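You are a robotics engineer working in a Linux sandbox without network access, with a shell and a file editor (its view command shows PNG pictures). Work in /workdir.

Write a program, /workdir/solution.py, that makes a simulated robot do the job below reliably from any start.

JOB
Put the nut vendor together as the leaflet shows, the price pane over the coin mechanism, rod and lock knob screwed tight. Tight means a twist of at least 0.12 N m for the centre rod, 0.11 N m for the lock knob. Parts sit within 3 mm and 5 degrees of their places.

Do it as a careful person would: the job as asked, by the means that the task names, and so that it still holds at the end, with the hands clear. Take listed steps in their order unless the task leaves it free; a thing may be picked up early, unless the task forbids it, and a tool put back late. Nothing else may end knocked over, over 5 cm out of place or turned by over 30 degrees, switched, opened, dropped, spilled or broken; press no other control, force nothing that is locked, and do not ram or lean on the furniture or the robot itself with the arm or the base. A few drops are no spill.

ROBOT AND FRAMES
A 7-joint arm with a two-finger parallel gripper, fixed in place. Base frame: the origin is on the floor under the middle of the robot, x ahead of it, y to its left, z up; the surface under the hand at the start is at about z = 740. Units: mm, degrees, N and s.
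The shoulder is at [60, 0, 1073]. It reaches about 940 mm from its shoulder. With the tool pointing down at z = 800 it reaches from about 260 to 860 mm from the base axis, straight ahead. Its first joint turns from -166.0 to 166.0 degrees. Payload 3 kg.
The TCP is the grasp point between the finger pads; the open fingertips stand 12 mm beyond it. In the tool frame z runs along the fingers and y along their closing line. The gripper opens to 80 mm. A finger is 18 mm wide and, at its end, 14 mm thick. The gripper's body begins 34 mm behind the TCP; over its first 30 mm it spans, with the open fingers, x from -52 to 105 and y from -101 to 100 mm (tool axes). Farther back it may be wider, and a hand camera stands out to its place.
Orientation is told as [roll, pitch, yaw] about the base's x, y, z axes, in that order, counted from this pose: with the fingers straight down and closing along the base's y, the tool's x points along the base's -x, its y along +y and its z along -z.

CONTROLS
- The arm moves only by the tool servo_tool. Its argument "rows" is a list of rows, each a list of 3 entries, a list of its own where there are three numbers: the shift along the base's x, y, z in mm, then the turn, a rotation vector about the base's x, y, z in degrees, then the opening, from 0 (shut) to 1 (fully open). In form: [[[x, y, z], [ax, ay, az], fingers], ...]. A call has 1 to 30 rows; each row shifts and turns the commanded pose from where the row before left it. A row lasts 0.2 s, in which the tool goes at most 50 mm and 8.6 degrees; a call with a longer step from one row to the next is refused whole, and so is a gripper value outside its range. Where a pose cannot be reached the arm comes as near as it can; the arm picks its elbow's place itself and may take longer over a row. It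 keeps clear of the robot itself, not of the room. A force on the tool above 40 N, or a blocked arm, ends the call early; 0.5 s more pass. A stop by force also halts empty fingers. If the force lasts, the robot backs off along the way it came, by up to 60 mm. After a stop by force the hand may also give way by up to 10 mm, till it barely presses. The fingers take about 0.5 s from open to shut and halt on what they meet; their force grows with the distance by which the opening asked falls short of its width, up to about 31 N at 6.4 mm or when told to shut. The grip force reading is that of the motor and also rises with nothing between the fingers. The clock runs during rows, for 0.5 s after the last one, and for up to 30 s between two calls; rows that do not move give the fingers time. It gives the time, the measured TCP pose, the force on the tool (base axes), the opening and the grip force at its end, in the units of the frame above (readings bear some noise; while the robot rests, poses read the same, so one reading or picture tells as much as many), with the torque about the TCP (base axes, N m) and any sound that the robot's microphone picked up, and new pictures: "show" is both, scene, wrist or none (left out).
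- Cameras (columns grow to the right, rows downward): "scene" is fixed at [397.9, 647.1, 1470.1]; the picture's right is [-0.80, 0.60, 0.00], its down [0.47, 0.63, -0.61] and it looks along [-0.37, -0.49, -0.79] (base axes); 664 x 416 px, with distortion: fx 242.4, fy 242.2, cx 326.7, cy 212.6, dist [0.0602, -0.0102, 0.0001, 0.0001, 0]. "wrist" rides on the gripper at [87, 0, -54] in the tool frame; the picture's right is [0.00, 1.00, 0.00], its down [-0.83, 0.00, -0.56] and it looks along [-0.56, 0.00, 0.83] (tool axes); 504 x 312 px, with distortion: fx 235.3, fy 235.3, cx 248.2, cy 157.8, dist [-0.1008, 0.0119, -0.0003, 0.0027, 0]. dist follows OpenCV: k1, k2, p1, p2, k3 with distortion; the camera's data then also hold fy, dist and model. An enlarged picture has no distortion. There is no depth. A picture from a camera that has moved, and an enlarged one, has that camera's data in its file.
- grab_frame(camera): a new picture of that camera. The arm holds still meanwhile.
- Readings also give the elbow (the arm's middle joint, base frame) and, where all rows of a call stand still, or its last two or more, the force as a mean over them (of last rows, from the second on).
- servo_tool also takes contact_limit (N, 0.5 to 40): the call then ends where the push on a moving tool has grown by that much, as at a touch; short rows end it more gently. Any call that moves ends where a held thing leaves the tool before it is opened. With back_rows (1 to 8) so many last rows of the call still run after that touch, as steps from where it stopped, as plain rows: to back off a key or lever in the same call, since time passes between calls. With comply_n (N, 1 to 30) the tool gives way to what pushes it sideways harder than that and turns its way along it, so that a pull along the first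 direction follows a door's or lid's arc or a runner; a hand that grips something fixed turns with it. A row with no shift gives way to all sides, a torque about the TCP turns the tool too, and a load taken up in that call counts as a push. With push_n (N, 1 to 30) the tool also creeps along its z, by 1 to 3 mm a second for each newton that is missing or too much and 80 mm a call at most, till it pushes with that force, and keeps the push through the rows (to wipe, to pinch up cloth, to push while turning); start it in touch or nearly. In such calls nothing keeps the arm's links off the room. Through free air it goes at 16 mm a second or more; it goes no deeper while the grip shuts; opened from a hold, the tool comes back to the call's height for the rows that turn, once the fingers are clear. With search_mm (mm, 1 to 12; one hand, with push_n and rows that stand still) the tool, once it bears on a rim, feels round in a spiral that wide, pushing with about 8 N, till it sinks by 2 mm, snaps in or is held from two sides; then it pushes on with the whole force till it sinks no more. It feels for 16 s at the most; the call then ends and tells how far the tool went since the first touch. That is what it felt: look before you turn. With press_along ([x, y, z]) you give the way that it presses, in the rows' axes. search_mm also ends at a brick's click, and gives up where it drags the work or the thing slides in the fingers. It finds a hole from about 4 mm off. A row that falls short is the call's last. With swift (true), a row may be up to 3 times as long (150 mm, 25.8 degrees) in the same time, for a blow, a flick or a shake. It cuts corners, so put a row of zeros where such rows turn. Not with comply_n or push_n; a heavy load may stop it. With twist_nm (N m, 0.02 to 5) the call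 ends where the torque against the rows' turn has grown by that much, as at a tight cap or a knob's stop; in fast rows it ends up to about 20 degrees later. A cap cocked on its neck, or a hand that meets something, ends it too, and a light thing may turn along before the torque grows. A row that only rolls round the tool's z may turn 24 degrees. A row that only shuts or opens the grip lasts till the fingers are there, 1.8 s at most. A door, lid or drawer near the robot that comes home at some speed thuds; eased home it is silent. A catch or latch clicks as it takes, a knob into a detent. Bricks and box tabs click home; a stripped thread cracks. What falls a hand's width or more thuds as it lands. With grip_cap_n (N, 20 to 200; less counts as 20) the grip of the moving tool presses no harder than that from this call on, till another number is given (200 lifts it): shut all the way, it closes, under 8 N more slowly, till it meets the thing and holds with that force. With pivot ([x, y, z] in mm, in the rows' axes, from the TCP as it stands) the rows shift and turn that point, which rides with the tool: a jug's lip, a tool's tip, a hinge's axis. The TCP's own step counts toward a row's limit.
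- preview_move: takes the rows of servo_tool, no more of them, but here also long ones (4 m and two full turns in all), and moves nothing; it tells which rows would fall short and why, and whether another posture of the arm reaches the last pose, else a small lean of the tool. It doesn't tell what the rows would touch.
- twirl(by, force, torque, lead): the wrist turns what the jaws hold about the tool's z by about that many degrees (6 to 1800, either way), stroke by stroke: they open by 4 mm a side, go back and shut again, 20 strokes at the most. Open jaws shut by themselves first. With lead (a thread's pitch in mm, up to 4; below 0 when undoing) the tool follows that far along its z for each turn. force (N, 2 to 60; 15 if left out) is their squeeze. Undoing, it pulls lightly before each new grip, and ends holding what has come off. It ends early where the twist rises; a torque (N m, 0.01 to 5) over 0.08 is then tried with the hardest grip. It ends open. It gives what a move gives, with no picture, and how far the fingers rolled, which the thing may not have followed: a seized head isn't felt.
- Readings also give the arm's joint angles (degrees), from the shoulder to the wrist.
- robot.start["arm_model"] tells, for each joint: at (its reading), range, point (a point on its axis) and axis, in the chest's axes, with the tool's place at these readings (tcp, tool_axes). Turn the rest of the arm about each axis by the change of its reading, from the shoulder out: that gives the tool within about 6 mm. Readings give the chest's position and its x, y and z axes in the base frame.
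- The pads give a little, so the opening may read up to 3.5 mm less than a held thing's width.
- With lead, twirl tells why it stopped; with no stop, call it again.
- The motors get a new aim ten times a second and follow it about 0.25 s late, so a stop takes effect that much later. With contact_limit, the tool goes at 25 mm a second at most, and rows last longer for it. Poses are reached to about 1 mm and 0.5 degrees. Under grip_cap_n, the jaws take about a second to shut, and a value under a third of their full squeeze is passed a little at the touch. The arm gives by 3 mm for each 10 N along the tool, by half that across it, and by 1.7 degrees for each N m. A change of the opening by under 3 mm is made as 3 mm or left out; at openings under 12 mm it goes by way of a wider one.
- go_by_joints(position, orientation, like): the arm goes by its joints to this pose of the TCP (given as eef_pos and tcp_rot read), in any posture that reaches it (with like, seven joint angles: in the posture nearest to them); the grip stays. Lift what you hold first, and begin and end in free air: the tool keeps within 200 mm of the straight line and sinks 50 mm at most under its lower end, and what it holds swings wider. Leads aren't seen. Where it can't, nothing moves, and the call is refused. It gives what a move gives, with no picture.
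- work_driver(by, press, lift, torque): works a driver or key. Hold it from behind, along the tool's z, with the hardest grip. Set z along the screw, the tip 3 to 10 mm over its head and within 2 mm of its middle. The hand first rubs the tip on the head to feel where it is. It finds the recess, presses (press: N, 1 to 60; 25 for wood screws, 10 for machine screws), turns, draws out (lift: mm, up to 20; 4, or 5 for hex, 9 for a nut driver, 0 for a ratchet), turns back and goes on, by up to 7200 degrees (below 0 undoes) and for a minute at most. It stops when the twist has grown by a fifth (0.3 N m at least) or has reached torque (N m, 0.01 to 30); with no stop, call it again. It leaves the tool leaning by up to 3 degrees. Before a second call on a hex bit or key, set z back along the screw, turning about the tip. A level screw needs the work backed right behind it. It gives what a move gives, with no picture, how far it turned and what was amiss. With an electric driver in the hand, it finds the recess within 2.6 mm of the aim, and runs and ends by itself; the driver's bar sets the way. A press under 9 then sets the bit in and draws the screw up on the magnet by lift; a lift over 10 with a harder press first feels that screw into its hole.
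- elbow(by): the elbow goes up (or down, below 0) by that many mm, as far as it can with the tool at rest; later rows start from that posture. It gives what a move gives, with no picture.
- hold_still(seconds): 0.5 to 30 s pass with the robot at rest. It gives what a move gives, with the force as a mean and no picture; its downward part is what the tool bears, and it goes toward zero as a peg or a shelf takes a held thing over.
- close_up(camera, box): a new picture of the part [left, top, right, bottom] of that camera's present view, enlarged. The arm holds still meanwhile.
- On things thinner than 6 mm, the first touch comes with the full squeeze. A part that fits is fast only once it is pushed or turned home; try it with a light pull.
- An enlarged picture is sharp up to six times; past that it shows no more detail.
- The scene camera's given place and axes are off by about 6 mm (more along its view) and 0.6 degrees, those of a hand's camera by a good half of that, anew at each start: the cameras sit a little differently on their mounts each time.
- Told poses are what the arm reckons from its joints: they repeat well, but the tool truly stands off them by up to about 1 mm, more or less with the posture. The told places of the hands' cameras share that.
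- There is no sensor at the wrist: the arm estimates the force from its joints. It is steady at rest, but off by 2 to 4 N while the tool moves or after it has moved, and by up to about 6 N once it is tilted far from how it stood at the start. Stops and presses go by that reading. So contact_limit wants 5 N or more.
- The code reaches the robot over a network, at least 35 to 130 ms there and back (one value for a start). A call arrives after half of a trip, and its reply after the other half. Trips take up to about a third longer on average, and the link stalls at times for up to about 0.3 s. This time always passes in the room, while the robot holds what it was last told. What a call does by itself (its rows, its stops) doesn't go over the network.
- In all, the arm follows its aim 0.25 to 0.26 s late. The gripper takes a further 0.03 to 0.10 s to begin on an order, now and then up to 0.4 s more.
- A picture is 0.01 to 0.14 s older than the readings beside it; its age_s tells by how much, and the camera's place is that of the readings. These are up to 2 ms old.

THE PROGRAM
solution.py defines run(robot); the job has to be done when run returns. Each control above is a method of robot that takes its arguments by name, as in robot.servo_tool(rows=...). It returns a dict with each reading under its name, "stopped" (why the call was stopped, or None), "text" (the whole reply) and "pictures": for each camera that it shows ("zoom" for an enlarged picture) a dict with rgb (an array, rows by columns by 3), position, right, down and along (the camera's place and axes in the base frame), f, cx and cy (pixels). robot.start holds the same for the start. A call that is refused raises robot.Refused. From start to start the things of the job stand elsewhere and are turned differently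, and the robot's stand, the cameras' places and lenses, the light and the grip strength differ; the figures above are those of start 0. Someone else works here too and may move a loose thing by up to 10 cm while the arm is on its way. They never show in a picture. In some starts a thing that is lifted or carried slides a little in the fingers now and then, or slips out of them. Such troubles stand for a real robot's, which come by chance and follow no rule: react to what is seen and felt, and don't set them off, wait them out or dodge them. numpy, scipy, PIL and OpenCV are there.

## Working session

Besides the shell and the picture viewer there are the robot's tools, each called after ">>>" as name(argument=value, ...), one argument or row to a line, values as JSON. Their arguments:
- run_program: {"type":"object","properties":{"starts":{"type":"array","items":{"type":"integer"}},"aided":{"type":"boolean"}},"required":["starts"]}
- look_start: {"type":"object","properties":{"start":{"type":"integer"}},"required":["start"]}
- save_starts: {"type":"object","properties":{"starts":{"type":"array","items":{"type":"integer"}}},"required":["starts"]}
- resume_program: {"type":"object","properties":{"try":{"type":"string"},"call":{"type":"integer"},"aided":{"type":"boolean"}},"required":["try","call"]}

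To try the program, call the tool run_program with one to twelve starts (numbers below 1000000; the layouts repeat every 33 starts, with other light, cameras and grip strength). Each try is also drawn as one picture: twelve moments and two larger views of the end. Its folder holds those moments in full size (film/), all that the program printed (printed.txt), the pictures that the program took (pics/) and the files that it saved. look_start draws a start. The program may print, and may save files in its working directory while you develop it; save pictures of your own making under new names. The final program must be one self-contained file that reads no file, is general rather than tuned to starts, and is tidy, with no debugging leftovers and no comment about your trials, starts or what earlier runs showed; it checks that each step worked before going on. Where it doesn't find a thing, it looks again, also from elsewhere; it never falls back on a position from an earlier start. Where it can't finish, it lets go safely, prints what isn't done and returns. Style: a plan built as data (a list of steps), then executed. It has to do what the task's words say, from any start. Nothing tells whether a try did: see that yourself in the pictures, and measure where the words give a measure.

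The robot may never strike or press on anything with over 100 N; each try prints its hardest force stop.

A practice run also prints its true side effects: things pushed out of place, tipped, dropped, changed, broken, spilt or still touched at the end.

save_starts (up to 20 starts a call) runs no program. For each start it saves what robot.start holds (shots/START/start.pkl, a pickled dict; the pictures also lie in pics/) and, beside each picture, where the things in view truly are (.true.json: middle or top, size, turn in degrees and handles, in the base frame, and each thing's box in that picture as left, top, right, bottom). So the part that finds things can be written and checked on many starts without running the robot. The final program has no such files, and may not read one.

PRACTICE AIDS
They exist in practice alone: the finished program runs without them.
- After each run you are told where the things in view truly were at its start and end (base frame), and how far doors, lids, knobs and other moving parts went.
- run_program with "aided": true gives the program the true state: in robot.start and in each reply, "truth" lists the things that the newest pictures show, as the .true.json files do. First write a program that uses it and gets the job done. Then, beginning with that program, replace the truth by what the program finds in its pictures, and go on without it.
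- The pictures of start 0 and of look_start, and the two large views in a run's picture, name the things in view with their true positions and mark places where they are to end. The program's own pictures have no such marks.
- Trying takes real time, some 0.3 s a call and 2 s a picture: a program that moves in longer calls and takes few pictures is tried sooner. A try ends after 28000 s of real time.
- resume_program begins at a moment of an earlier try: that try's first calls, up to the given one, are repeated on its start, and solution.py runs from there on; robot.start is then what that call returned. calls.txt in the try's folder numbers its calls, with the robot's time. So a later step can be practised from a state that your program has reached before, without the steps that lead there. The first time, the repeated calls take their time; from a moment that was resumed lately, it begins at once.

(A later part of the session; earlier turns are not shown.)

```bash
cd /workdir && cat dev/p1_geom.py dev/p2_vision.py
```

```text
import contextlib
import functools
import itertools
from collections import namedtuple

import cv2
import numpy as np
from scipy.spatial.transform import Rotation

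TABLE = 740.0
UP = np.array([0.0, 0.0, 1.0])
SIX_WAYS = np.vstack([np.eye(3), -np.eye(3)])


# ---------------------------------------------------------------- poses

def pose(x=0.0, y=0.0, z=0.0, yaw=0.0):
    c, s = np.cos(np.radians(yaw)), np.sin(np.radians(yaw))
    return np.array([[c, -s, 0, x], [s, c, 0, y], [0, 0, 1, z], [0, 0, 0, 1.0]])


def frame(rot=np.eye(3), at=(0, 0, 0)):
    T = np.eye(4)
    T[:3, :3], T[:3, 3] = rot, at
    return T


def turn(vector):
    return Rotation.from_rotvec(np.asarray(vector, float), degrees=True).as_matrix()


def turn_between(A, B):
    """Rotation vector (degrees, base axes) that takes pose A's axes to pose B's."""
    return Rotation.from_matrix(B[:3, :3] @ A[:3, :3].T).as_rotvec(degrees=True)


def inv(T):
    return np.linalg.inv(T)


def apply(T, points):
    return np.asarray(points, float) @ T[:3, :3].T + T[:3, 3]


def shifted(T, by):
    return frame(T[:3, :3], T[:3, 3] + by)


def nudged(T, step, about):
    """T shifted by step[:3] and turned by step[3:] (degrees) about a point."""
    R = turn(step[3:])
    return frame(R @ T[:3, :3], about + R @ (T[:3, 3] - about) + step[:3])


def upright(T, z):
    """T standing level at the height z."""
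    return pose(T[0, 3], T[1, 3], z, yaw_of(T))


def yaw_of(T):
    return np.degrees(np.arctan2(T[1, 0] - T[0, 1], T[0, 0] + T[1, 1]))


def wrap(angle, period=360.0):
    return (angle + period / 2) % period - period / 2


def norm(v):
    return np.linalg.norm(v, axis=-1)


def unit(v):
    return v / np.maximum(norm(v), 1e-9)[..., None]


# ---------------------------------------------------------------- shapes

class Prism:
    """An upright prism, round or with a convex outline; a hole if cut."""

    def __init__(self, z0, z1, outline=None, centre=None, radius=None, cut=False, edges="tbs"):
        self.z0, self.z1, self.cut, self.edges = z0, z1, cut, edges
        self.outline, self.centre, self.radius = outline, centre, radius
        if outline is not None:
            side = unit(np.roll(outline, -1, 0) - outline)
            self.normals = np.c_[side[:, 1], -side[:, 0]]
            self.offsets = (self.normals * outline).sum(1)
        else:
            angles = np.arange(16) * np.pi / 8
            outline = centre + radius * np.c_[np.cos(angles), np.sin(angles)]
        self.corners = np.array([(x, y, z) for x, y in outline for z in (z0, z1)])
        self.low, self.high = self.corners.min(0), self.corners.max(0)

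    def holds(self, p):
        inside = (p[:, 2] >= self.z0) & (p[:, 2] <= self.z1)
        q = p[inside, :2]
        if self.outline is None:
            inside[inside] = ((q - self.centre) ** 2).sum(1) <= self.radius ** 2
        else:
            inside[inside] = (q @ self.normals.T <= self.offsets).all(1)
        return inside

    def samples(self, gap, edges):
        """Points and directions along the top (t), bottom (b) and upright (s) edges."""
        def line(a, b):
            n = min(int(norm(b - a) / gap + 0.937), 70 if a[2] == b[2] else 40)
            share = (np.arange(n) + 0.5)[:, None] / max(n, 1)
            return np.c_[a + share * (b - a), np.tile(unit(b - a), (n, 1))]

        out = [np.zeros((0, 6))]
        for z in [z for key, z in (("t", self.z1), ("b", self.z0)) if key in edges]:
            if self.outline is None:
                n = max(16, int(2 * np.pi * self.radius / gap + 0.437))
                a = (np.arange(n) + 0.5) * 2 * np.pi / n
                ring = self.centre + self.radius * np.c_[np.cos(a), np.sin(a)]
                out.append(np.c_[ring, np.full(n, z), -np.sin(a), np.cos(a), np.zeros(n)])
            else:
                out += [line(np.r_[a, z], np.r_[b, z]) for a, b in zip(self.outline, np.roll(self.outline, -1, 0))]
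        if self.outline is not None and "s" in edges:
            out += [line(np.r_[a, self.z0], np.r_[a, self.z1]) for a in self.outline]
        return np.vstack(out)


def block(x0, x1, y0, y1, z0, z1, **more):
    (x0, x1), (y0, y1) = sorted((x0, x1)), sorted((y0, y1))
    return Prism(z0, z1, outline=np.array([[x0, y0], [x1, y0], [x1, y1], [x0, y1]], float), **more)


def square(side, z0, z1, x=0.0, y=0.0, **more):
    return block(x - side / 2, x + side / 2, y - side / 2, y + side / 2, z0, z1, **more)


def disc(diameter, z0, z1, x=0.0, y=0.0, **more):
    return Prism(z0, z1, centre=np.array([x, y], float), radius=diameter / 2, **more)


class Shape:
    """Prisms added and cut in their order, with the outer edges that a picture can show."""

    def __init__(self, prisms, gap=2.0, clear=False):
        self.prisms, self.gap, self.clear = prisms, gap, clear
        self.lows, self.highs = np.array([(p.low, p.high) for p in prisms if not p.cut]).transpose(1, 0, 2)
        self.low, self.high = self.lows.min(0), self.highs.max(0)
        self.middle = (self.low + self.high) / 2
        self.corners = np.array(list(itertools.product(*zip(self.low, self.high))))
        self.points, self.tangents, self.outward = self.outer([p.samples(gap, p.edges) for p in prisms])
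        rims = [self.outer([p.samples(max(gap, 2.5), "t")])[0] for p in prisms]
        self.walls = np.vstack([rim - depth * UP for p, rim in zip(prisms, rims)
                                for depth in np.arange(0, p.z1 - p.z0, 5)])

    def outer(self, samples):
        """Those edge samples that lie on a convex edge: their points, directions and outward normals."""
        p, t = np.hsplit(np.vstack(samples), 2)
        a = unit(np.cross(t, np.where(np.abs(t[:, 2:]) > 0.5, [0.8, 0.6, 0], UP)))
        angles = np.radians(np.arange(16) * 22.5 + 11)[:, None, None]
        ring = np.cos(angles) * a + np.sin(angles) * np.cross(t, a)
        filled = self.holds((p + 0.2 * ring).reshape(-1, 3)).reshape(16, -1)
        kept = (filled.sum(0) > 0) & (filled.sum(0) < 7)
        return p[kept], t[kept], -unit((ring * filled[..., None]).sum(0))[kept]

    def holds(self, p):
        inside = np.zeros(len(p), bool)
        near = np.flatnonzero(((p >= self.low - 1) & (p <= self.high + 1)).all(1))
        for prism in self.prisms if len(near) else ():
            inside[near[prism.holds(p[near])]] = not prism.cut
        return inside

    def distance(self, points, most=np.inf):
        """The least distance, up to `most`, from the points to the boxes round the solid pieces; below 0 inside."""
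        points = points[((points > self.low - most) & (points < self.high + most)).all(1)]
        beyond = np.maximum(self.lows - points[:, None], points[:, None] - self.highs)
        return (norm(np.maximum(beyond, 0)) + np.minimum(beyond.max(-1), 0)).min(initial=most)

    def edges_from(self, eye):
        """The edges, with the flanks of round pieces as seen from the eye (own axes)."""
        out = [np.c_[self.points, self.tangents, self.outward]]
        for c in self.prisms:
            if c.outline is None and not c.cut and "s" in c.edges:
                d = eye[:2] - c.centre
                if norm(d) > 2 * c.radius:
                    n = int((c.z1 - c.z0) / self.gap + 0.937)
                    z = c.z0 + (np.arange(n) + 0.5) / n * (c.z1 - c.z0)
                    for side in (-1, 1):
                        a = np.arctan2(d[1], d[0]) + side * np.arccos(c.radius / norm(d))
                        r = np.array([np.cos(a), np.sin(a)])
                        out.append(np.c_[np.tile(c.centre + c.radius * r, (n, 1)), z, np.tile(np.r_[UP, r, 0], (n, 1))])
        out = np.vstack(out)
        return out[:, :3], out[:, 3:6], out[:, 6:]

    def hides(self, points, eye):
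        """Which of the points this shape hides from the eye (own axes)."""
        hidden = np.zeros(len(points), bool)
        ray = unit(eye - points)
        ray[np.abs(ray) < 1e-9] = 1e-9
        a, b = (self.low - points) / ray, (self.high - points) / ray
        near = np.maximum(np.minimum(a, b).max(1), 0)
        far = np.minimum(np.maximum(a, b).min(1), norm(eye - points))
        through = np.flatnonzero(far > near)
        if len(through) and not self.clear:
            steps = np.r_[0.1, 0.5, 1.0, np.arange(1.8, (far - near)[through].max(), 1.6)]
            along = near[through, None] + steps
            rows, cols = np.nonzero(along < far[through, None])
            hit = self.holds(points[through[rows]] + along[rows, cols, None] * ray[through[rows]])
            hidden[through[rows[hit]]] = True
        return hidden


# ---------------------------------------------------------------- pictures and fitting

class View:
    """A picture without distortion, its camera's pose, and the things that hide others in it."""

    def __init__(self, picture, mount=np.eye(4), screens=()):
        self.rgb, self.f = picture["rgb"], picture["f"]
        self.centre = np.array([picture["cx"], picture["cy"]]) - 0.5
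        axes = np.array([picture["right"], picture["down"], picture["along"]]).T
        self.told = frame(Rotation.from_matrix(axes).as_matrix(), picture["position"])
        self.pose = self.told @ mount
        self.size = np.array(self.rgb.shape[1::-1])
        self.screens = list(screens)
        self.smooth = cv2.GaussianBlur(self.rgb.astype(np.float32), (0, 0), 0.7)

    @property
    def eye(self):
        return self.pose[:3, 3]

    def project(self, points):
        q = (points - self.eye) @ self.pose[:3, :3]
        return q[..., :2] / np.maximum(q[..., 2:], 1.0) * self.f + self.centre

    def within(self, pixels, margin=3):
        return ((pixels > margin) & (pixels < self.size - 1 - margin)).all(-1)

    def scale(self, point):
        """Pixels to a millimetre at that point."""
        return self.f / max((point - self.eye) @ self.pose[:3, 2], 1.0)

    def colours(self, pixels):
        flat = pixels.reshape(len(pixels), -1, 2).astype(np.float32)
        got = cv2.remap(self.smooth, flat, None, cv2.INTER_CUBIC, borderMode=cv2.BORDER_REPLICATE)
        return got.reshape(pixels.shape[:-1] + (3,))

    def hidden(self, points, others=()):
        out = np.zeros(len(points), bool)
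        for shape, T in [*others, *self.screens]:
            out |= shape.hides(apply(inv(T), points), apply(inv(T), self.eye))
        return out

    def visible(self, shape, T, others=(), most=1500):
        """The shape's edge points and directions (own axes) that this view shows."""
        p, t, outward = (a[::1 + len(a) // most] for a in shape.edges_from(apply(inv(T), self.eye)))
        keep = self.within(self.project(apply(T, p)))
        keep &= norm(np.cross(unit(apply(inv(T), self.eye) - p), t)) > 0.2
        keep[keep] = ~self.hidden(apply(T, p[keep] + 0.15 * outward[keep]), [(shape, T), *others])
        return p[keep], t[keep]

    def lines(self, T, p, t):
        """Pixels of edge points and the unit normals of their edges in the picture."""
        at = self.project(apply(T, p))
        along = unit(self.project(apply(T, p + 0.1 * t)) - at)
        return at, np.c_[-along[:, 1], along[:, 0]]

    def edges_near(self, at, normal, reach):
        """For each point, the offset to the likeliest edge along its normal, and that edge's strength."""
        steps = np.arange(-reach - 1.5, reach + 1.6, 0.5)
        along = np.c_[normal[:, 1], -normal[:, 0]]
        grid = at[:, None] + steps[:, None] * normal[:, None]
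        strip = np.mean([self.colours(grid + k * along[:, None]) for k in (-1.5, 0, 1.5)], 0)
        slope = norm(strip[:, 2:] - strip[:, :-2])
        steps = steps[2:-2]
        left, mid, right = slope[:, :-2], slope[:, 1:-1], slope[:, 2:]
        strength = np.clip((mid - 1.5) / (mid + 5.0), 0, 1) * ((mid >= left) & (mid > right))
        best = np.argmax(strength * np.exp(-0.5 * (steps / (0.8 * reach)) ** 2), 1)
        pick = np.arange(len(at)), best
        bend = np.minimum(left[pick] - 2 * mid[pick] + right[pick], -1e-6)
        return steps[best] + np.clip(0.25 * (left[pick] - right[pick]) / bend, -0.5, 0.5), strength[pick]

    def strip_end(self, point, across, reach, second):
        """The end of a strip 3 mm wide, within reach of the point.

        There the strip changes its look, and again `second` mm on, while the ground beside it does not.
        """
        middles = point + np.arange(-reach, reach, 0.1)[:, None] * unit(np.cross(point - self.eye, across))
        lanes = np.array([-0.75, -0.25, 0.25, 0.75]) + np.array([[0], [-3.4], [3.4]])
        pixels = self.project(middles[:, None, None] + lanes[..., None] * across)
        profile = cv2.blur(self.colours(pixels).mean(2), (1, 5))
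        slope, middles = norm(profile[4:] - profile[:-4]), middles[2:-2]
        clarity = slope[:, 0] / (slope[:, 0] + 1.5 * slope[:, 1:].sum(1) + 30)
        clarity += 0.8 * np.roll(clarity, -round(10 * second))
        return middles[np.argmax(clarity * (1.5 + np.exp(-(norm(middles - point) / 2) ** 2)))]

    def strip_offset(self, points, across):
        """How far across from the points lies the middle of a strip 2 to 3 mm wide."""
        steps = np.arange(-34, 35) * 0.1
        profile = self.colours(self.project(points[:, None] + steps[:, None] * across)).mean(0)
        slope = np.convolve(norm(profile[2:] - profile[:-2]), [1, 2, 1], "same")
        middles = np.arange(17, len(slope) - 17)
        mirrored = sum(np.minimum(slope[middles - half], slope[middles + half]) for half in range(8, 18))
        return steps[1 + middles[np.argmax(mirrored)]]

    def responses(self, spread):
        """For eight edge directions, how clearly such an edge runs within `spread` pixels."""
        gx, gy = (cv2.Sobel(self.smooth, -1, *d, ksize=3) / 8 for d in ((1, 0), (0, 1)))
        slopes = [norm(gx * np.cos(a) + gy * np.sin(a)) for a in np.arange(8) * np.pi / 8]
        size = 2 * int(spread) + 1
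        kernel = cv2.getStructuringElement(cv2.MORPH_ELLIPSE, (size, size))
        out = []
        for k, slope in enumerate(slopes):
            clean = np.maximum(slope - 1.5 * slopes[k - 4] - 1.5, 0).astype(np.float32)
            out.append(cv2.GaussianBlur(cv2.dilate(clean / (clean + 5), kernel), (0, 0), 0.5 + 0.5 * spread))
        return np.array(out)


def scan(view, shape, poses, shifts, spread, others=(), keep=1):
    """Tries each pose with each shift, `spread` mm apart; gives the best shift of the best poses."""
    maps = view.responses(0.6 * spread * view.scale(apply(poses[0], shape.middle)))
    found = []
    for T in poses:
        p, t = view.visible(shape, T, others, 500)
        if len(p) < 12:
            continue
        normal = view.lines(T, p, t)[1]
        bins = np.round(np.arctan2(normal[:, 1], normal[:, 0]) * 8 / np.pi).astype(int) % 8
        at = view.project(apply(T, p) + shifts[:, None])
        u, v = np.clip(np.round(at), 0, view.size - 1).astype(int).transpose(2, 0, 1)
        score = np.where(view.within(at, 0), maps[bins, v, u], 0.1).mean(1)
        found.append((score.max(), shifted(T, shifts[score.argmax()])))
    return [T for _, T in sorted(found, key=lambda pair: -pair[0])[:keep]]


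def level_scan(view, shape, T, span, count, yaws, others, keep=1):
    """A scan over level shifts up to `span` and the given turns."""
    grid = np.linspace(-span, span, 2 * count + 1)
    poses = [nudged(T, np.array([0, 0, 0, 0, 0, yaw]), apply(T, shape.middle)) for yaw in yaws]
    return scan(view, shape, poses, np.array([(x, y, 0) for x in grid for y in grid]), span / count, others, keep)


def adjust(items, slack, values, reaches):
    """Finds the values that draw shapes' edges onto the edges in pictures.

    items: (view, shape, place, others), where place(values) is the shape's pose.
    slack: how far each value is expected to lie from zero.
    Gives the values and, for each item, the numbers of edge points that fit and that are in view.
    """
    stiff = np.diag(1 / np.maximum(np.asarray(slack, float), 1e-3) ** 2)
    for k, reach in enumerate(reaches):
        if k in (0, 2):
            seen = [view.visible(shape, place(values), others) for view, shape, place, others in items]
        counts = np.array([len(p) for p, _ in seen])
        if counts.sum() < 10:
            return values, 0 * counts, counts
        rows, errors, strengths = [], [], []
        for (view, _, place, _), (p, t) in zip(items, seen):
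            if len(p):
                at, normal = view.lines(place(values), p, t)
                offset, strength = view.edges_near(at, normal, reach)
                moved = [view.project(apply(place(values + step), p)) for step in 0.01 * np.eye(len(values))]
                rows.append(((np.array(moved) - at) * normal).sum(-1).T / 0.01)
                errors.append(offset)
                strengths.append(strength)
        J, error, strength = np.vstack(rows), np.concatenate(errors), np.concatenate(strengths)
        trust = strength * np.repeat(np.minimum(1.0, 60 / np.maximum(counts, 1)), counts) / 0.35 ** 2
        step = np.zeros(len(values))
        for width in (1.5 * reach, 1.0 * reach, 0.7 * reach, 0.7 * reach):
            w = trust * np.clip(1 - ((error - J @ step) / width) ** 2, 0, 1) ** 2
            step = np.linalg.solve(J.T @ (J * w[:, None]) + stiff, J.T @ (w * error) - stiff @ values)
        values = values + step
    good = (np.abs(error - J @ step) < 0.9) & (strength > 0.2)
    return values, np.array([part.sum() for part in np.split(good, np.cumsum(counts)[:-1])]), counts


Fit = namedtuple("Fit", "pose share points")


def fit(views, shape, prior, slack, others=(), start=None, about=None, axes=np.eye(3), reaches=(6, 4, 2.5, 1.5, 1.5)):
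    """The shape's pose in the views, and the share of its visible edge points that lie on edges.

    slack: the expected error of `prior`, as shifts (mm) and turns (degrees)
    along `axes` about the shape's point `about`. The search begins at `start`.
    """
    about = shape.middle if about is None else about
    pivot = apply(prior, about)

    def place(values):
        return nudged(prior, np.r_[axes @ values[:3], axes @ values[3:]], pivot)

    start = prior if start is None else start
    values = np.r_[(apply(start, about) - pivot) @ axes, turn_between(prior, start) @ axes]
    values, good, counts = adjust([(view, shape, place, others) for view in views], slack, values, reaches)
    return Fit(place(values), good.sum() / max(counts.sum(), 1), int(counts.sum()))


ON_TABLE = (6, 6, 0.3, 0.1, 0.1, 6)
UNCALIBRATED = (6, 6, 6, 0.4, 0.4, 6)


def match(view, kind, rough, span, others=(), any_yaw=False, slack=ON_TABLE):
    """The best fit of a standing part within `span` of a rough pose."""
    shape = kind.shape
    step = np.clip(400 / norm((shape.high - shape.low)[:2]), 2.5, 8)
    yaws = np.arange(0, kind.period, step) if any_yaw else step * np.arange(-2, 3)
    fits = [Fit(rough, 0.0, 0)]
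    yaws, fine_yaws = (yaws, [-step / 3, 0, step / 3]) if kind.period else ([0], [0])
    for coarse in level_scan(view, shape, rough, span, 10, yaws, others, 3):
        for fine in level_scan(view, shape, coarse, 1 + span / 8, 5, fine_yaws, others):
            fits.append(fit([view], shape, fine, slack, others, reaches=(4, 3, 2, 1.5, 1.5)))
    best = max(fits, key=lambda found: found.share)
    if any_yaw and kind.period == 360 and best.points:
        pivot = apply(best.pose, (0, kind.patch[2], 0))
        for yaw in (90, 180, 270):
            turned = nudged(best.pose, np.array([0, 0, 0, 0, 0, yaw]), pivot)
            fits.append(fit([view], shape, turned, slack, others, reaches=(4, 3, 2, 1.5, 1.5)))
    return max(fits, key=lambda found: found.share)
```

```bash
cd /workdir && cat dev/p3_parts.py dev/p4_arm.py
```

```text
# ---------------------------------------------------------------- the parts
# Each part's origin is on its underside; its front is its -y.

def body_shape():
    return Shape([square(141, 0, 8, edges=""), square(130.3, 8, 84.5, edges="ts"),
                  square(120.1, 12, 84.5, cut=True, edges="t"),
                  block(-25.15, 25.15, -65.15, -60.05, 39.3, 84.5, cut=True),
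                  block(-24, 24, -85, -65, 8, 34, edges=""), block(-60, 60, 12.4, 15.4, 12, 22, edges="t"),
                  disc(12, 12, 112.3), disc(6, 112.3, 128, edges="s")])


def mechanism_shape():
    return Shape([block(-29.85, 29.85, -6.05, -3.25, 0, 44, edges="ts"),
                  block(-24.4, 24.4, -3.25, 2.5, 0, 44, edges="ts"),
                  block(-24.4, 24.4, 2.5, 3.3, 0, 35.8, edges=""),
                  block(-29.85, 29.85, 3.3, 6.05, 0, 35.8, edges="ts"),
                  block(-18.5, 18.5, 6.05, 17.6, 0.5, 33),
                  block(-16.3, 16.3, -19.5, -9.2, 13, 19.5, edges="t")], 1.2)


def drawer_shape():
    return Shape([block(-57.7, 57.7, -20.15, 20.15, 0, 49.8, edges="t"),
                  block(-55.4, 55.4, -17.8, 17.8, 2, 49.8, cut=True, edges="t"),
                  block(-1.9, 1.9, -17.3, 17.3, 2, 69.7)])


def deck_shape():
    return Shape([square(118, 0, 6.7, edges=""), square(130, 6.7, 26.8), disc(84.2, 10.9, 26.8, cut=True),
                  *[square(14.6, 10.9, 26.8, x, y, cut=True, edges="t") for x, y in CORNERS],
                  disc(12.8, 0, 10.9, cut=True, edges="t"), disc(20.6, 0, 10.9, 0, -27, cut=True, edges="t"),
                  disc(8, 26.8, 35, 0, -47), disc(4, 35, 42.5, 0, -47)])


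def wheel_shape():
    return Shape([disc(81.7, 0, 13.7), disc(21.5, 13.7, 23.8), disc(13, 0, 23.8, cut=True, edges="t"),
                  *[disc(22.9, 0, 13.7, x, y, cut=True, edges="t") for x, y in POCKETS]], 1.5)


def sleeve_shape():
    return Shape([disc(22.1, 0, 12.1), disc(27.1, 12.1, 20.2), disc(21, 12.1, 20.2, cut=True, edges="t")], 1.0)


def cover_shape():
    arc = np.radians(np.linspace(-54.2, 54.2, 13) - 90)
    sector = np.vstack([[0, 0], 41 * np.c_[np.cos(arc), np.sin(arc)]])
    return Shape([disc(25.8, 0, 2.7), Prism(0, 2.7, sector, edges="t"),
                  block(-6.9, 6.9, -52, -40, 0, 2.7), block(-1.75, 1.75, -38.6, -17.4, 2.7, 19.6),
                  disc(7.1, 0, 2.7, cut=True, edges="t"), disc(5, 0, 2.7, 0, -47, cut=True, edges="t")], 1.0)


def rod_shape():
    return Shape([disc(16, 0, 79), disc(5.9, 79, 110, edges="s")], 1.0)


def post_shape():
    return Shape([square(5.8, 0, 110, edges="t"),
                  *[square(4.8, 0, 110, x, y) for x in (-4.5, 4.5) for y in (-4.5, 4.5)]], 0.6)


def pane_shape():
    return Shape([block(-51, 51, -1.5, 1.5, 0, 93)], clear=True)


def lid_shape():
    return Shape([square(132.9, 0, 10), disc(39.3, 10, 21.5), disc(7.4, 0, 21.5, cut=True, edges="t")])


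def knob_shape():
    return Shape([disc(27.5, 0, 17, edges=""), disc(22, 17, 19.1, edges="t")], 0.7)


def post_rack_shape():
    return Shape([block(-55, 55, -75, 75, 0, 19.6), square(18, 5, 19.6, *ROD_HOLE, cut=True, edges="t"),
                  *[square(16.4, 5, 19.6, x, y, cut=True, edges="t") for x, y in POST_HOLES]])


def pane_rack_shape():
    return Shape([block(-62, 62, -75, 75, 0, 19.6),
                  *[block(-53, 53, y - 2.25, y + 2.25, 5, 19.6, cut=True, edges="t") for y in SLOTS]])


def leaflet_shape():
    """The leaning leaflet and its easel, as steps that begin at its lower edge."""
    return Shape([block(-220, 220, 0.5 * z - 10, 190, z, z + 15) for z in range(0, 270, 15)], 8.0)


CORNERS = [(x, y) for x in (-54.6, 54.6) for y in (-54.6, 54.6)]
POCKETS = [(26.3 * np.cos(a), 26.3 * np.sin(a)) for a in np.radians([90, 210, 330])]
POST_HOLES = [(x, y) for x in (-28, 28) for y in (0, 50)]
ROD_HOLE = (0, -50)
SLOTS = (-54, -18, 18, 54)
CHAMFER = 2.0

# period: the turn after which the part looks the same (0 if round)
# patch: the width, length, middle's y and height of the coloured patch that it shows from above
Kind = namedtuple("Kind", "name shape period colour patch enough", defaults=(None, None, 0.5))

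BODY = Kind("body", body_shape(), 360, "red", (130, 130, 0, 84))
MECHANISM = Kind("coin mechanism", mechanism_shape(), 360, "grey", (56, 26, 2, 33))
DRAWER = Kind("coin drawer", drawer_shape(), 180, "dark", (116, 40, 0, 50))
DECK = Kind("deck", deck_shape(), 360, "dark", (130, 130, 0, 27))
WHEEL = Kind("wheel", wheel_shape(), 120, "white", (74, 74, 0, 14))
SLEEVE = Kind("sleeve", sleeve_shape(), 0, "orange", (24, 24, 0, 18))
COVER = Kind("chute cover", cover_shape(), 360, "blue", (44, 44, -22, 3))
ROD = Kind("centre rod", rod_shape(), 0)
POST = Kind("post", post_shape(), 90)
PANE = Kind("clear pane", pane_shape(), 180)
PRICE_PANE = PANE._replace(name="price pane")
LID = Kind("lid", lid_shape(), 90, "red", (133, 133, 0, 9))
KNOB = Kind("lock knob", knob_shape(), 0, "grey", (24, 24, 0, 18), 0.7)
POST_RACK = Kind("post rack", post_rack_shape(), 360, "wood", (110, 150, 0, 19))
PANE_RACK = Kind("pane rack", pane_rack_shape(), 180, "wood", (124, 150, 0, 19))
LEAFLET = Kind("leaflet", leaflet_shape(), 360)


@functools.lru_cache(maxsize=None)
def finger_shape(opening, pads=True):
    """Both fingers in the tool's frame."""
    pieces = ((11, 27, -34, -11), (10, 20, -11, -5), (9, 14.5, -5, 11.5))[:3 if pads else 2]
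    return Shape([block(-half, half, side * opening / 2, side * (opening / 2 + thick), z0, z1)
                  for side in (-1, 1) for half, thick, z0, z1 in pieces], 3.0)


PALM = Shape([block(-23, 23, -101, 101, -64, -34), block(-32, 32, -104, 104, -100, -64),
              block(-46, 46, -104, 104, -160, -100), block(-52, -23, -23, 23, -90, -34),
              block(23, 106, -18, 18, -100, -38)], 12.0)


# ---------------------------------------------------------------- the arm

DOWN = np.diag([-1.0, 1.0, -1.0])
SHOULDER = np.array([60.0, 0.0, 1073.0])
NEAREST, FARTHEST = 222, 713
WRIST = 56.0


class Trouble(Exception):
    """A step did not go as it should."""


def tool_pose(at, yaw, tilt=0.0):
    """Fingers down at that yaw; a tilt above 0 raises the camera's side."""
    return frame(turn((0, 0, yaw)) @ turn((0, tilt, 0)) @ DOWN, at)


def bearing(point):
    return np.degrees(np.arctan2(point[1], point[0] - SHOULDER[0]))


def radius(point):
    return np.hypot(point[0] - SHOULDER[0], point[1])


def heading(T):
    return np.degrees(np.arctan2(-T[0, 1], T[1, 1]))


def twist(T):
    """The tool's yaw against the arm's bearing, counted within the last joint's range."""
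    return wrap(heading(T) - bearing(T[:3, 3]) - 45) + 45


def stretch(T):
    """The distance from the shoulder to the wrist that the pose takes."""
    d = T[:3, 3] - 207 * T[:3, 2] - SHOULDER
    along = d @ T[:3, 2]
    return np.hypot(norm(d - along * T[:3, 2]) - 88, along)


def wrist_balls(T):
    """The middles of balls of the radius WRIST that wrap the wrist and the forearm's end."""
    axis = T[:3, 2]
    top = T[:3, 3] - 207 * axis
    left = unit(np.cross(top - SHOULDER, axis))
    wrist = top - 88 * np.cross(axis, left)
    back = unit(UP - unit((wrist - SHOULDER) * (1, 1, 0)))
    offsets = ((0, 0), (40, 0), (78, 0), (78, 70), (50, 150))
    return np.array([top, *[wrist + aside * left + along * back for aside, along in offsets]])


def reachable(T):
    return NEAREST < stretch(T) < FARTHEST and -108 < twist(T) < 198


def farther(T, by=2.0):
    """T, shifted away from the arm's foot."""
    return shifted(T, by * unit((T[:3, 3] - SHOULDER) * (1, 1, 0)))


def within_reach(T):
    """T, drawn in toward the arm's foot or pushed out from it as far as it has to be."""
    while stretch(T) > FARTHEST and radius(T[:3, 3]) > 300:
        T = farther(T, -2)
    while stretch(T) < NEAREST:
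        T = farther(T)
    return T


def sweep(A, B, pace):
    """Poses from A to B round the arm's foot, turning the way that the wrist allows."""
    ends = [np.array([radius(T[:3, 3]), bearing(T[:3, 3]), T[2, 3], twist(T)]) for T in (A, B)]
    leans = [Rotation.from_matrix(turn((0, 0, -heading(T))) @ T[:3, :3] @ DOWN).as_rotvec(degrees=True) for T in (A, B)]
    d = ends[1] - ends[0]
    length = norm(np.array([d[0], np.radians(d[1]) * max(ends[0][0], ends[1][0]), d[2]]))
    n = int(max(length / 42, norm(np.r_[d[1] + d[3], leans[1] - leans[0]]) / 7.7) / pace) + 1
    out = []
    for share in np.arange(1, n + 1) / n:
        r, b, z, t = ends[0] + share * d
        lean = leans[0] + share * (leans[1] - leans[0])
        out.append(frame(turn((0, 0, b + t)) @ turn(lean) @ DOWN,
                         (SHOULDER[0] + r * np.cos(np.radians(b)), r * np.sin(np.radians(b)), z)))
    return out


def step_between(A, B):
    """The shift and the turn that lead from pose A to pose B."""
    return np.r_[B[:3, 3] - A[:3, 3], turn_between(A, B)]


def part_way(A, B, share):
    return nudged(A, share * step_between(A, B), A[:3, 3])


def line(A, B, step=40.0):
    """Poses from A to B on a straight line."""
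    move = step_between(A, B)
    n = int(max(norm(move[:3]) / step, norm(move[3:]) / min(7.8, step))) + 1
    return [part_way(A, B, k / n) for k in range(1, n + 1)]


def eased(start, poses):
    """The poses with a slow first and last row; none if they go nowhere."""
    if norm(step_between(start, poses[-1])) < 0.01:
        return []
    return [part_way(start, poses[0], 0.3), *poses[:-1], part_way([start, *poses][-2], poses[-1], 0.7), poses[-1]]


class Arm:
    """Keeps the measured pose and the commanded one, and turns poses into rows."""

    def __init__(self, robot):
        self.robot, self.opening = robot, 80.0
        self.read(robot.start)
        self.aim = self.pose

    def read(self, reply):
        turned = Rotation.from_euler("xyz", reply["tcp_rot"], degrees=True).as_matrix()
        self.pose = frame(turned @ DOWN, reply["eef_pos"])
        self.width, self.joints = reply["width"], reply["joint angles"]
        return reply["stopped"]

    def call(self, control, **arguments):
        """Works a control of the robot; gives the reason if it was stopped."""
        try:
            return self.read(control(**arguments))
        except self.robot.Refused as refusal:
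            raise Trouble(f"the robot refused a move ({refusal})") from None

    @property
    def at(self):
        return self.pose[:3, 3]

    def rows(self, poses):
        return [[(B[:3, 3] - A[:3, 3]).tolist(), turn_between(A, B).tolist(), self.opening / 80]
                for A, B in zip([self.aim, *poses], poses)]

    def follow(self, poses, **options):
        """Goes through the poses; gives the reason if it was stopped."""
        for k in range(0, len(poses), 30):
            stopped = self.call(self.robot.servo_tool, rows=self.rows(poses[k:k + 30]), **options)
            self.aim = poses[k:k + 30][-1]
            if stopped or "push_n" in options or norm(self.at - self.aim[:3, 3]) > 8:
                self.aim = self.pose
                return stopped
        return None

    def move(self, T, step=40.0, **options):
        return self.follow(line(self.aim, T, step), **options)

    def shift(self, by, step=40.0, **options):
        return self.move(shifted(self.aim, by), step, **options)

    def roll(self, by, step=7.8, **options):
        return self.move(nudged(self.aim, np.r_[0, 0, 0, by * UP], self.aim[:3, 3]), step, **options)

    def fingers(self, opening, **options):
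        self.opening = float(np.clip(opening, 0, 80))
        self.follow([self.aim], **options)

    def twirl(self, by, squeeze, torque, pitch):
        """Screws a part on; gives whether the twist rose to the torque."""
        stopped = self.call(self.robot.twirl, by=by, force=squeeze, torque=torque, lead=pitch)
        self.aim, self.opening = self.pose, self.width
        return "rose to the torque" in (stopped or "")

    def wound_up(self, limit):
        """Whether the elbow has drifted to one side by more than the limit, or the wrist is past its working range."""
        drift = np.abs([self.joints[0] - bearing(self.at), self.joints[2]]).max()
        return drift > limit or not -114 < twist(self.pose) < 204 or abs(self.joints[6] + twist(self.pose)) > 120

    def unwind(self, T):
        """Goes by the joints to a pose in free air, with the elbow straight up; a wide swing is made in stages."""
        angles = Rotation.from_matrix(T[:3, :3] @ DOWN).as_euler("xyz", degrees=True).tolist()
        usual = np.array([bearing(T[:3, 3]), 0, 0, 120, 0, 60, -twist(T)])
        share = 1.0
        for _ in range(8):
            try:
                like = self.joints + share * (usual - self.joints)
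                self.call(self.robot.go_by_joints, position=T[:3, 3].tolist(), orientation=angles, like=like.tolist())
            except Trouble:
                share /= 2
                continue
            self.aim = self.pose
            if share == 1:
                return
            share = 1.0

    def error(self, T, point=(0, 0, 0)):
        """The shift of a point of the tool, and the turn, that are missing to the pose T."""
        return np.r_[apply(T, point) - apply(self.pose, point), turn_between(self.pose, T)]

    def corrected(self, T):
        """The aim that should bring the tool to T, given how far it now lags its aim."""
        return nudged(T, self.error(self.aim), T[:3, 3])

    def land(self, T, point=(0, 0, 0)):
        """Brings a point of the tool exactly to where the pose T has it.

        The joints stick on very small moves, so each correction comes down from a little hop.
        """
        for k in range(12):
            error = self.error(T, point)
            if norm(error[:2]) <= 0.25 + 0.025 * k and abs(error[2]) <= 1.0 and norm(error[3:]) <= 0.5 + 0.02 * k:
                break
            aim = nudged(self.aim, max(0.35, 0.9 - 0.25 * k) * error, apply(self.aim, point))
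            stopped = self.follow([*line(self.aim, shifted(aim, 5 * UP)), shifted(aim, 2.5 * UP), aim])
            if stopped:
                return stopped
        return None
```

```bash
cd /workdir && cat dev/p5_bench.py
```

```text
# ---------------------------------------------------------------- finding things

CELL = 4.0


def colour_classes(view):
    """Masks of the picture's colours, judged against the green of the table."""
    log = np.log(np.maximum(view.smooth, 0) + 4)
    green = log[..., 1] - (log[..., 0] + log[..., 2]) / 2
    table = (green > 0.11) & (green < 0.27) & (np.abs(log[..., 0] - log[..., 2]) < 0.28)
    if table.mean() < 0.03:
        return None
    log = log - np.median(log[table], 0)
    a, b, light = log[..., 0] - log[..., 1], log[..., 2] - log[..., 1], log.max(-1)
    plain = (a > 0.075) & (a < 0.33) & (b > 0.02) & (b < 0.35)
    return {"table": (np.abs(a) < 0.08) & (np.abs(b) < 0.08),
            "red": (a > 0.38) & (b > -0.1) & (b < 0.3),
            "orange": (b < -0.42) & (a > 0.3 - 0.2 * b),
            "yellow": (b < -0.65) & (a < 0.28 - 0.2 * b),
            "wood": (a > 0.26) & (a < 0.56) & (b < -0.06) & (b > -0.5),
            "blue": (b > 0.3) & (a < 0.08),
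            "white": plain & (light > 0.3),
            "paper": plain & (light > -0.05),
            "dark": plain & (light < -0.08),
            "grey": plain | (light < -0.9)}


def silhouette(view, items):
    """A mask of the pixels that the shapes cover."""
    mask = np.zeros(view.rgb.shape[:2], np.uint8)
    for shape, T in items:
        for prism in shape.prisms:
            if not prism.cut:
                pixels = np.clip(view.project(apply(T, prism.corners)), -3000, 3000)
                cv2.fillConvexPoly(mask, cv2.convexHull(np.round(pixels).astype(np.int32)), 1)
    return cv2.dilate(mask, np.ones((5, 5), np.uint8)) > 0


def largest_patch(mask, opening):
    """The convex outline (cells) of a mask's largest piece."""
    mask = cv2.morphologyEx(mask.astype(np.uint8), cv2.MORPH_OPEN, np.ones((opening, opening), np.uint8))
    contours = cv2.findContours(mask, cv2.RETR_EXTERNAL, cv2.CHAIN_APPROX_SIMPLE)[0]
    return cv2.convexHull(max(contours, key=cv2.contourArea)) if contours else None


class Chart:
    """What wide views show, laid out on a level grid round the robot."""

    ORIGIN, SIZE = np.array([-500.0, -1100.0]), (420, 550)

    def __init__(self, views, table=None):
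        self.views = [(view, classes) for view, classes in zip(views, map(colour_classes, views)) if classes]
        self.xy = self.ORIGIN + CELL * np.stack(np.meshgrid(*map(np.arange, self.SIZE)), -1)
        self.table = table
        if table is None:
            self.table = np.zeros(self.xy.shape[:2], np.uint8)
            outline = largest_patch(self.layer("table", 0) > 0.4, 7)
            if outline is not None:
                cv2.fillConvexPoly(self.table, outline, 1)

    def layer(self, colour, height, others=()):
        """How surely each cell shows the colour at that height, leaving out what the others hide."""
        points = np.dstack([self.xy, np.full(self.xy.shape[:2], TABLE + height)])
        total, weight = np.zeros((2, *points.shape[:2]))
        for view, classes in self.views:
            free = ~silhouette(view, [*view.screens, *others])
            pair = np.dstack([classes[colour] & free, free]).astype(np.float32)
            got = cv2.remap(pair, view.project(points).astype(np.float32), None, cv2.INTER_LINEAR)
            steep = unit(view.eye - points)[..., 2] ** 4
            total, weight = total + steep * got[..., 0], weight + steep * got[..., 1]
        return (total / (weight + 0.01)).astype(np.float32)

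    def on_table(self, point):
        cell = np.round((point[:2] - self.ORIGIN) / CELL).astype(int)
        return (cell >= 0).all() and (cell < self.SIZE).all() and self.table[cell[1], cell[0]] > 0

    def candidates(self, kind, others, level, count=7):
        """Rough poses at which the colours suggest such a part, the likeliest first."""
        width, length, middle, height = kind.patch
        layer = self.layer(kind.colour, level - TABLE + height, others)
        layer *= cv2.erode(self.table, np.ones((7, 7), np.uint8))
        half = int(np.hypot(width, length) / 2 / CELL) + 5
        offsets = CELL * np.stack(np.meshgrid(*[np.arange(-half, half + 1)] * 2), -1)
        yaws = np.arange(0, 90 if width == length else 180, 10)
        scores = []
        for yaw in yaws:
            beyond = (np.abs(offsets @ pose(yaw=yaw)[:2, :2]) - (width / 2, length / 2)).max(-1)
            inside, ring = beyond <= 0, (beyond > 2) & (beyond < 16)
            scores.append(cv2.filter2D(layer, -1, inside / inside.sum() - 0.7 * ring / ring.sum()))
        best, yaw = np.max(scores, 0), yaws[np.argmax(scores, 0)]
        best[norm(self.xy - SHOULDER[:2]) > 930] = 0
        for shape, T in others:
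            if shape is LEAFLET.shape:
                local = (self.xy - T[:2, 3]) @ T[:2, :2]
                best[((local > shape.low[:2] - 25) & (local < shape.high[:2] + 25)).all(-1)] = 0
        for _ in range(count):
            cell = np.unravel_index(best.argmax(), best.shape)
            if best[cell] < 0.08:
                return
            yield pose(*self.xy[cell], level, yaw[cell]) @ pose(0, -middle)
            best[norm(self.xy - self.xy[cell]) < 20 + 0.5 * max(width, length)] = 0

    def leaflet(self):
        """The pose of the leaflet's lower edge: the side of the largest sheet that faces the robot."""
        paper = ((self.layer("paper", 0) > 0.45) & (self.table > 0)).astype(np.uint8)
        outline = largest_patch(cv2.morphologyEx(paper, cv2.MORPH_CLOSE, np.ones((3, 3), np.uint8)), 3)
        if outline is None:
            return None
        corners = self.ORIGIN + CELL * cv2.approxPolyDP(outline, 3, True)[:, 0]
        sides = [((a + b) / 2, b - a) for a, b in zip(corners, np.roll(corners, -1, 0))]
        middle, along = max(sides, key=lambda side: np.linalg.det([side[1], unit(side[0] - SHOULDER[:2])]))
        return pose(*middle, TABLE, np.degrees(np.arctan2(along[1], along[0]))) if norm(along) > 200 else None


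class Thing:
    """A part, where it stood at first and is now believed to be, the level on which it stands and what it stands in."""

    def __init__(self, kind, T, level=TABLE, carrier=None):
        self.kind, self.shape, self.first = kind, kind.shape, T
        self.pose, self.level, self.carrier = T, level, carrier

    @property
    def root(self):
        return self.carrier.root if self.carrier else self

    @property
    def middle(self):
        return apply(self.pose, self.shape.middle)

    @property
    def corners(self):
        return apply(self.pose, self.shape.corners)


def ring_pose(r, angle, z, tilt):
    return tool_pose((SHOULDER[0] + r * np.cos(np.radians(angle)), r * np.sin(np.radians(angle)), z), angle, tilt)


class Bench:
    """The arm, its camera and all that is known of the things on the table."""

    def __init__(self, robot):
        self.robot, self.arm = robot, Arm(robot)
        self.lens = robot.start["pictures"]["wrist"]
        self.camera = inv(self.arm.pose) @ View(self.lens).told
        self.mount = np.eye(4)
        self.things, self.chart = [], None
        self.held, self.in_hand = None, None

    def all(self, kind):
        return [thing for thing in self.things if thing.kind is kind]

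    def others(self, *left_out):
        """Shapes and poses of the things, but for the given ones."""
        if self.held:
            self.held.pose = self.arm.pose @ self.in_hand
        return [(thing.shape, thing.pose) for thing in self.things if thing not in left_out]

    def relocate(self, thing, T):
        """Notes a thing's new pose; what stands in it goes along."""
        for rider in self.things:
            if rider.carrier is thing:
                self.relocate(rider, T @ inv(thing.pose) @ rider.pose)
        thing.pose = T

    @contextlib.contextmanager
    def supposing(self):
        """Lets things be moved in thought; afterwards they are noted where they were."""
        noted = [(thing.pose, thing.level, thing.carrier) for thing in self.things]
        try:
            yield
        finally:
            for thing, state in zip(self.things, noted):
                thing.pose, thing.level, thing.carrier = state

    # ------------------------------------------------------------ moving

    def headroom(self, T):
        """How far the tool must rise from T to pass well over everything."""
        fingers = apply(T, finger_shape(round(self.arm.opening)).corners)
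        pieces = [fingers, *[apply(T, prism.corners) for prism in PALM.prisms]]
        pieces += [middle + WRIST * SIX_WAYS for middle in wrist_balls(T)]
        if self.held:
            pieces.append(apply(T @ self.in_hand, self.held.shape.corners))
        rise = TABLE + 25 - min(piece[:, 2].min() for piece in pieces)
        for shape, place in self.others(self.held):
            back = inv(place)
            for piece in pieces:
                q = apply(back, piece)
                under = ((q.min(0) - 15 < shape.highs) & (q.max(0) + 15 > shape.lows))[:, :2].all(1)
                if under.any():
                    rise = max(rise, shape.highs[under, 2].max() + 18 - q[:, 2].min())
        return rise

    def route(self, goal):
        """Poses that lead up, over everything on the way, and down to the goal; a squat load is kept low."""
        start = self.arm.aim
        pace = 0.7 if self.held else 1
        climb = 22 if self.held and self.held.shape.high[2] < 80 else 0
        gain = max(0, goal[2, 3] - start[2, 3])
        path = [start, *sweep(start, shifted(goal, (start[2, 3] - goal[2, 3]) * UP), pace)]
        needs = [max(z + self.headroom(within_reach(shifted(T, z * UP))) for z in {0, gain}) for T in path[1:]]
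        needs = np.maximum.accumulate([0, *needs, gain])
        rises = [(needs[k + 1:] - climb * np.arange(len(path) - k)).max() for k in range(len(path))]
        path = [within_reach(shifted(T, rise * UP)) for T, rise in zip(path, rises)]
        across = [T for A, B in zip(path, path[1:]) for T in line(A, B, 49)]
        poses = []
        for leg in (line(start, path[0]), across, line(path[-1], goal)):
            poses += eased((poses or [start])[-1], leg)
        return poses

    def unwind(self):
        """Rises well over everything and brings the joints back to their usual posture."""
        arm = self.arm
        clear = shifted(arm.aim, max(0, self.headroom(arm.aim)) * UP)
        high = shifted(arm.aim, (TABLE + (500 if self.held else 420) - arm.aim[2, 3]) * UP)
        high = farther(high, np.clip(radius(arm.at), 400, 600) - radius(arm.at))
        arm.follow(eased(arm.aim, [*line(arm.aim, within_reach(clear)), *line(within_reach(clear), high)]))
        arm.unwind(nudged(high, np.r_[0, 0, 0, (45 - twist(high)) * UP], high[:3, 3]))

    def travel(self, goal):
        """Goes to the goal; if the arm falls short, it tries once more from its usual posture."""
        arm = self.arm
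        for unwinding in (arm.wound_up(80 if self.held else 35), True):
            if unwinding:
                self.unwind()
            stopped = arm.follow(self.route(goal))
            if stopped:
                raise Trouble(f"the arm was stopped on its way ({stopped})")
            if norm(arm.error(goal)) < 6:
                return
        raise Trouble("the arm cannot get to its goal")

    def dip_to(self, goal):
        """Goes to a goal that may lie between taller things, feeling its way down there; False if it meets one."""
        depth = self.headroom(goal) - 15
        self.travel(within_reach(shifted(goal, depth * UP)) if depth > 0 else goal)
        return depth <= 0 or not self.arm.move(goal, 8, contact_limit=10)

    def aimed(self, point, distance, turned, tilt):
        """The tool's pose whose camera looks at the point from that distance."""
        T = tool_pose((0, 0, 0), bearing(point) + turned, tilt)
        return shifted(T, point - apply(T @ self.camera, (0, 0, distance)))

    def overlook(self, point, turned=0):
        """Goes high over the point, to see it from as straight above as the arm allows."""
        poses = [self.aimed(point, (TABLE + 420 - point[2]) / np.cos(np.radians(34 - tilt)), turned, tilt)
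                 for tilt in (30, 22, 14, 6, -2, -10)]
        self.travel(within_reach(next((T for T in poses if stretch(T) < 660), poses[-1])))

    # ------------------------------------------------------------ looking

    def pixels(self, points):
        """Where the points lie in the hand camera's plain picture."""
        q = apply(inv(self.arm.pose @ self.camera @ self.mount), points)
        q = q[:, :2] / np.maximum(q[:, 2:], 20)
        square_radius = np.minimum((q ** 2).sum(1, keepdims=True), 2)
        k1, k2 = self.lens["dist"][:2]
        q = q * (1 + k1 * square_radius + k2 * square_radius ** 2)
        return q * self.lens["f"] + (self.lens["cx"], self.lens["cy"])

    def picture(self, points=None, margin=8.0):
        """A view from the hand, enlarged so that it just holds the points with a margin (mm)."""
        size = np.array(self.lens["rgb"].shape[1::-1], float)
        middle, half = size / 2, size / 2
        if points is not None:
            around = margin * np.array([(1, 0, 0), (-1, 0, 0), (0, 1, 0), (0, -1, 0)])
            at = np.clip(self.pixels((points[:, None] + around).reshape(-1, 3)), 0, size)
            half = size / 2 * np.clip((np.ptp(at, axis=0) / size).max(), 1 / 6, 1)
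            middle = np.clip((at.min(0) + at.max(0)) / 2, half, size - half)
        box = np.clip(np.r_[middle - half, middle + half], 0, np.r_[size, size]).round(1).tolist()
        shot = self.robot.close_up(camera="wrist", box=box)["pictures"]["zoom"]
        return View(shot, self.mount, [(finger_shape(round(self.arm.width)), self.arm.pose)])

    def in_good_view(self, points):
        eye = self.arm.pose @ self.camera
        q = apply(inv(eye), points)
        steep = unit(eye[:3, 3] - points)[:, 2].min() > 0.8
        return steep and q[:, 2].min() > 150 and (np.abs(q[:, :2] / q[:, 2:] + (0, 0.12)) < (0.75, 0.38)).all()

    def inspect(self, kind, rough, others, turned=0):
        """Takes a close look at a place where such a part may stand."""
        corners = apply(rough, kind.shape.corners)
        if turned or not self.in_good_view(corners):
            self.overlook(corners.mean(0), turned)
        slack = ON_TABLE if self.all(BODY) else UNCALIBRATED
        return match(self.picture(corners, 30), kind, rough, 24, others, any_yaw=True, slack=slack)

    def find(self, kind, chart, others, turned=0, level=TABLE):
        """The pose of such a part among what the chart suggests, or None."""
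        for rough in chart.candidates(kind, others, level):
            found = self.inspect(kind, rough, others, turned)
            if found.share >= kind.enough and found.points > 30:
                return found.pose
        return None

    def draw_chart(self, offset=0):
        """Looks over the whole table, from an inner ring of places and then from an outer one."""
        views = []
        way = 1 if bearing(self.arm.at) < 0 else -1
        for angle in way * np.arange(-80, 81, 40) + offset:
            self.travel(ring_pose(400, angle, 1170, 20))
            views.append(self.picture())
        self.chart = Chart(views)
        for angle in way * np.arange(104, -105, -26) + offset:
            if self.chart.on_table(ring_pose(720, angle, 0, 0)[:3, 3]):
                self.travel(ring_pose(650, angle, 1130, 14))
                views.append(self.picture())
        self.chart = Chart(views)

    def calibrate(self, body):
        """Finds how the camera really sits on the hand, from views of the body from four sides."""
        views = []
        body.pose = upright(body.pose, TABLE)
        for turned, tilt, distance in ((170, 28, 285), (90, 0, 285), (10, -20, 285), (-80, 0, 285), (0, 25, 370)):
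            T = self.aimed(body.middle, distance, turned, tilt)
            T = T if reachable(T) else self.aimed(body.middle, distance, turned, tilt / 4 + 8)
            if reachable(T):
                self.travel(within_reach(shifted(T, max(0, self.headroom(T)) * UP)))
                views.append(self.picture(body.corners))
        seen = [match(view, BODY, body.pose, 14, slack=UNCALIBRATED).pose for view in views]

        def mount(values):
            return frame(turn(values[3:6]), values[:3])

        def place(k, values):
            T = shifted(nudged(body.pose, values[6:12], body.middle), values[12 + 3 * k:15 + 3 * k])
            return views[k].pose @ inv(views[k].told @ mount(values)) @ T

        slack = np.r_[3, 3, 3, 0.3, 0.3, 0.3, ON_TABLE, [0.25] * 3 * len(views)]
        values = np.r_[np.zeros(12), np.ravel([T[:3, 3] - body.pose[:3, 3] for T in seen])]
        items = [(view, body.shape, functools.partial(place, k), ()) for k, view in enumerate(views)]
        values, good, counts = adjust(items, slack, values, (6, 5, 4, 3, 2, 1.5, 1.5))
        if len(views) < 2 or good.sum() < 0.4 * counts.sum():
            raise Trouble("the camera could not be calibrated on the body")
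        self.mount, body.pose = mount(values), nudged(body.pose, values[6:12], body.middle)
        for view, _ in self.chart.views:
            view.pose = view.told @ self.mount

    def yellowness(self, pane, views):
        """The share of yellow where a pane at that pose would bear the price label."""
        label = apply(pane, [(x, 0, z) for x in range(-36, 37, 6) for z in range(50, 79, 4)])
        total, weight = 0.0, 0.02
        for view, classes in views:
            at = view.project(label)
            u, v = np.round(at[view.within(at) & ~view.hidden(label)]).astype(int).T
            facing = abs(unit(view.eye - label[0]) @ pane[:3, 1]) * view.scale(label[0]) / len(label)
            total, weight = total + facing * classes["yellow"][v, u].sum(), weight + facing * len(u)
        return total / weight

    def add(self, kind, T):
        """Notes a thing, and with a rack the parts that stand in it."""
        thing = Thing(kind, T)
        self.things.append(thing)
        if kind is POST_RACK:
            self.things += [Thing(POST, T @ pose(x, y, 5), TABLE + 5, thing) for x, y in POST_HOLES]
            self.things.append(Thing(ROD, T @ pose(*ROD_HOLE, 5), TABLE + 5, thing))
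        if kind is PANE_RACK:
            places = sorted((T @ pose(0, y, 5) for y in SLOTS), key=lambda at: -self.yellowness(at, self.chart.views))
            self.things += [Thing(PANE if k else PRICE_PANE, at, TABLE + 5, thing) for k, at in enumerate(places)]
        return thing

    def take_stock(self):
        """Finds all parts; what is missed is looked for again from other places."""
        missing = [BODY, LID, DECK, POST_RACK, PANE_RACK, DRAWER, WHEEL, COVER, SLEEVE, SLEEVE, SLEEVE, MECHANISM, KNOB]
        for offset, turned in ((0, 0), (13, 50), (-9, -50)):
            self.draw_chart(offset)
            leaflet = None if self.all(LEAFLET) else self.chart.leaflet()
            if leaflet is not None:
                self.add(LEAFLET, leaflet)
            for kind in list(missing):
                T = self.find(kind, self.chart, self.others(), turned)
                if T is not None:
                    missing.remove(kind)
                    thing = self.add(kind, T)
                    if kind is BODY:
                        self.calibrate(thing)
            if not missing:
                return
        raise Trouble("not found: " + ", ".join(kind.name for kind in missing))

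    def recheck(self, thing, span=6):
        """Looks at a thing where it should stand and notes its exact pose; False if it is gone, None if hidden."""
        view = self.picture(thing.corners, span + 2)
        found = match(view, thing.kind, upright(thing.pose, thing.level), span, self.others(thing))
        if found.points < 40 or (self.held and found.points < 250 and found.share < 0.8):
            return None
        if found.share < thing.kind.enough:
            return False
        self.relocate(thing, found.pose)
        return True

    def locate(self, thing):
        """Makes sure where a thing stands, with a free view of it."""
        self.overlook(thing.middle)
        if not self.recheck(thing, 12):
            self.seek(thing)

    def room(self, thing, T):
        """The distance from the thing's footprint, were it at T, to the other things; 0 near the table's edge."""
        shape = thing.shape
        if not all(map(self.chart.on_table, apply(T, shape.corners + 25 * np.sign(shape.corners))[::2])):
            return 0
        footprint = apply(T, list(itertools.product(*np.linspace(shape.low, shape.high, 8).T[:2], [1.0])))
        return min(other.shape.distance(apply(inv(other.pose), footprint))
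                   for other in self.things if other is not thing and not other.carrier)

    def free_places(self, part):
        """Poses on the table within easy reach where the part has room, near and roomy ones first."""
        yaws = (0, 45, 90, 135) if part.kind.period else (0,)
        grid = itertools.product(range(360, 700, 40), range(-100, 101, 5), yaws)
        places = [pose(*ring_pose(r, angle, TABLE, 0)[:3, 3], angle + yaw) for r, angle, yaw in grid]
        rooms = [(self.room(part, T), T) for T in places]
        rooms.sort(key=lambda pair: norm(pair[1][:3, 3] - part.middle) / 10 - min(pair[0], 70))
        return [T for room, T in rooms if room > 12]

    def seek(self, thing):
        """Finds a thing that is not where it stood: near that place, else anywhere on the table."""
        group = [other for other in self.things if other.root is thing.root]
        for turned in (0, 70, -60, None):
            if turned is None:
                self.draw_chart(7)
            else:
                self.overlook(thing.middle, turned)
            chart = self.chart if turned is None else Chart([self.picture()], self.chart.table)
            T = self.find(thing.kind, chart, self.others(*group), turned or 0, thing.level)
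            if T is not None:
                period = thing.kind.period or 1
                T = T @ pose(yaw=period * round((yaw_of(thing.pose) - yaw_of(T)) / period))
                self.relocate(thing.root, T @ inv(thing.pose) @ thing.root.pose)
                return
        raise Trouble(f"the {thing.kind.name} cannot be found")
```

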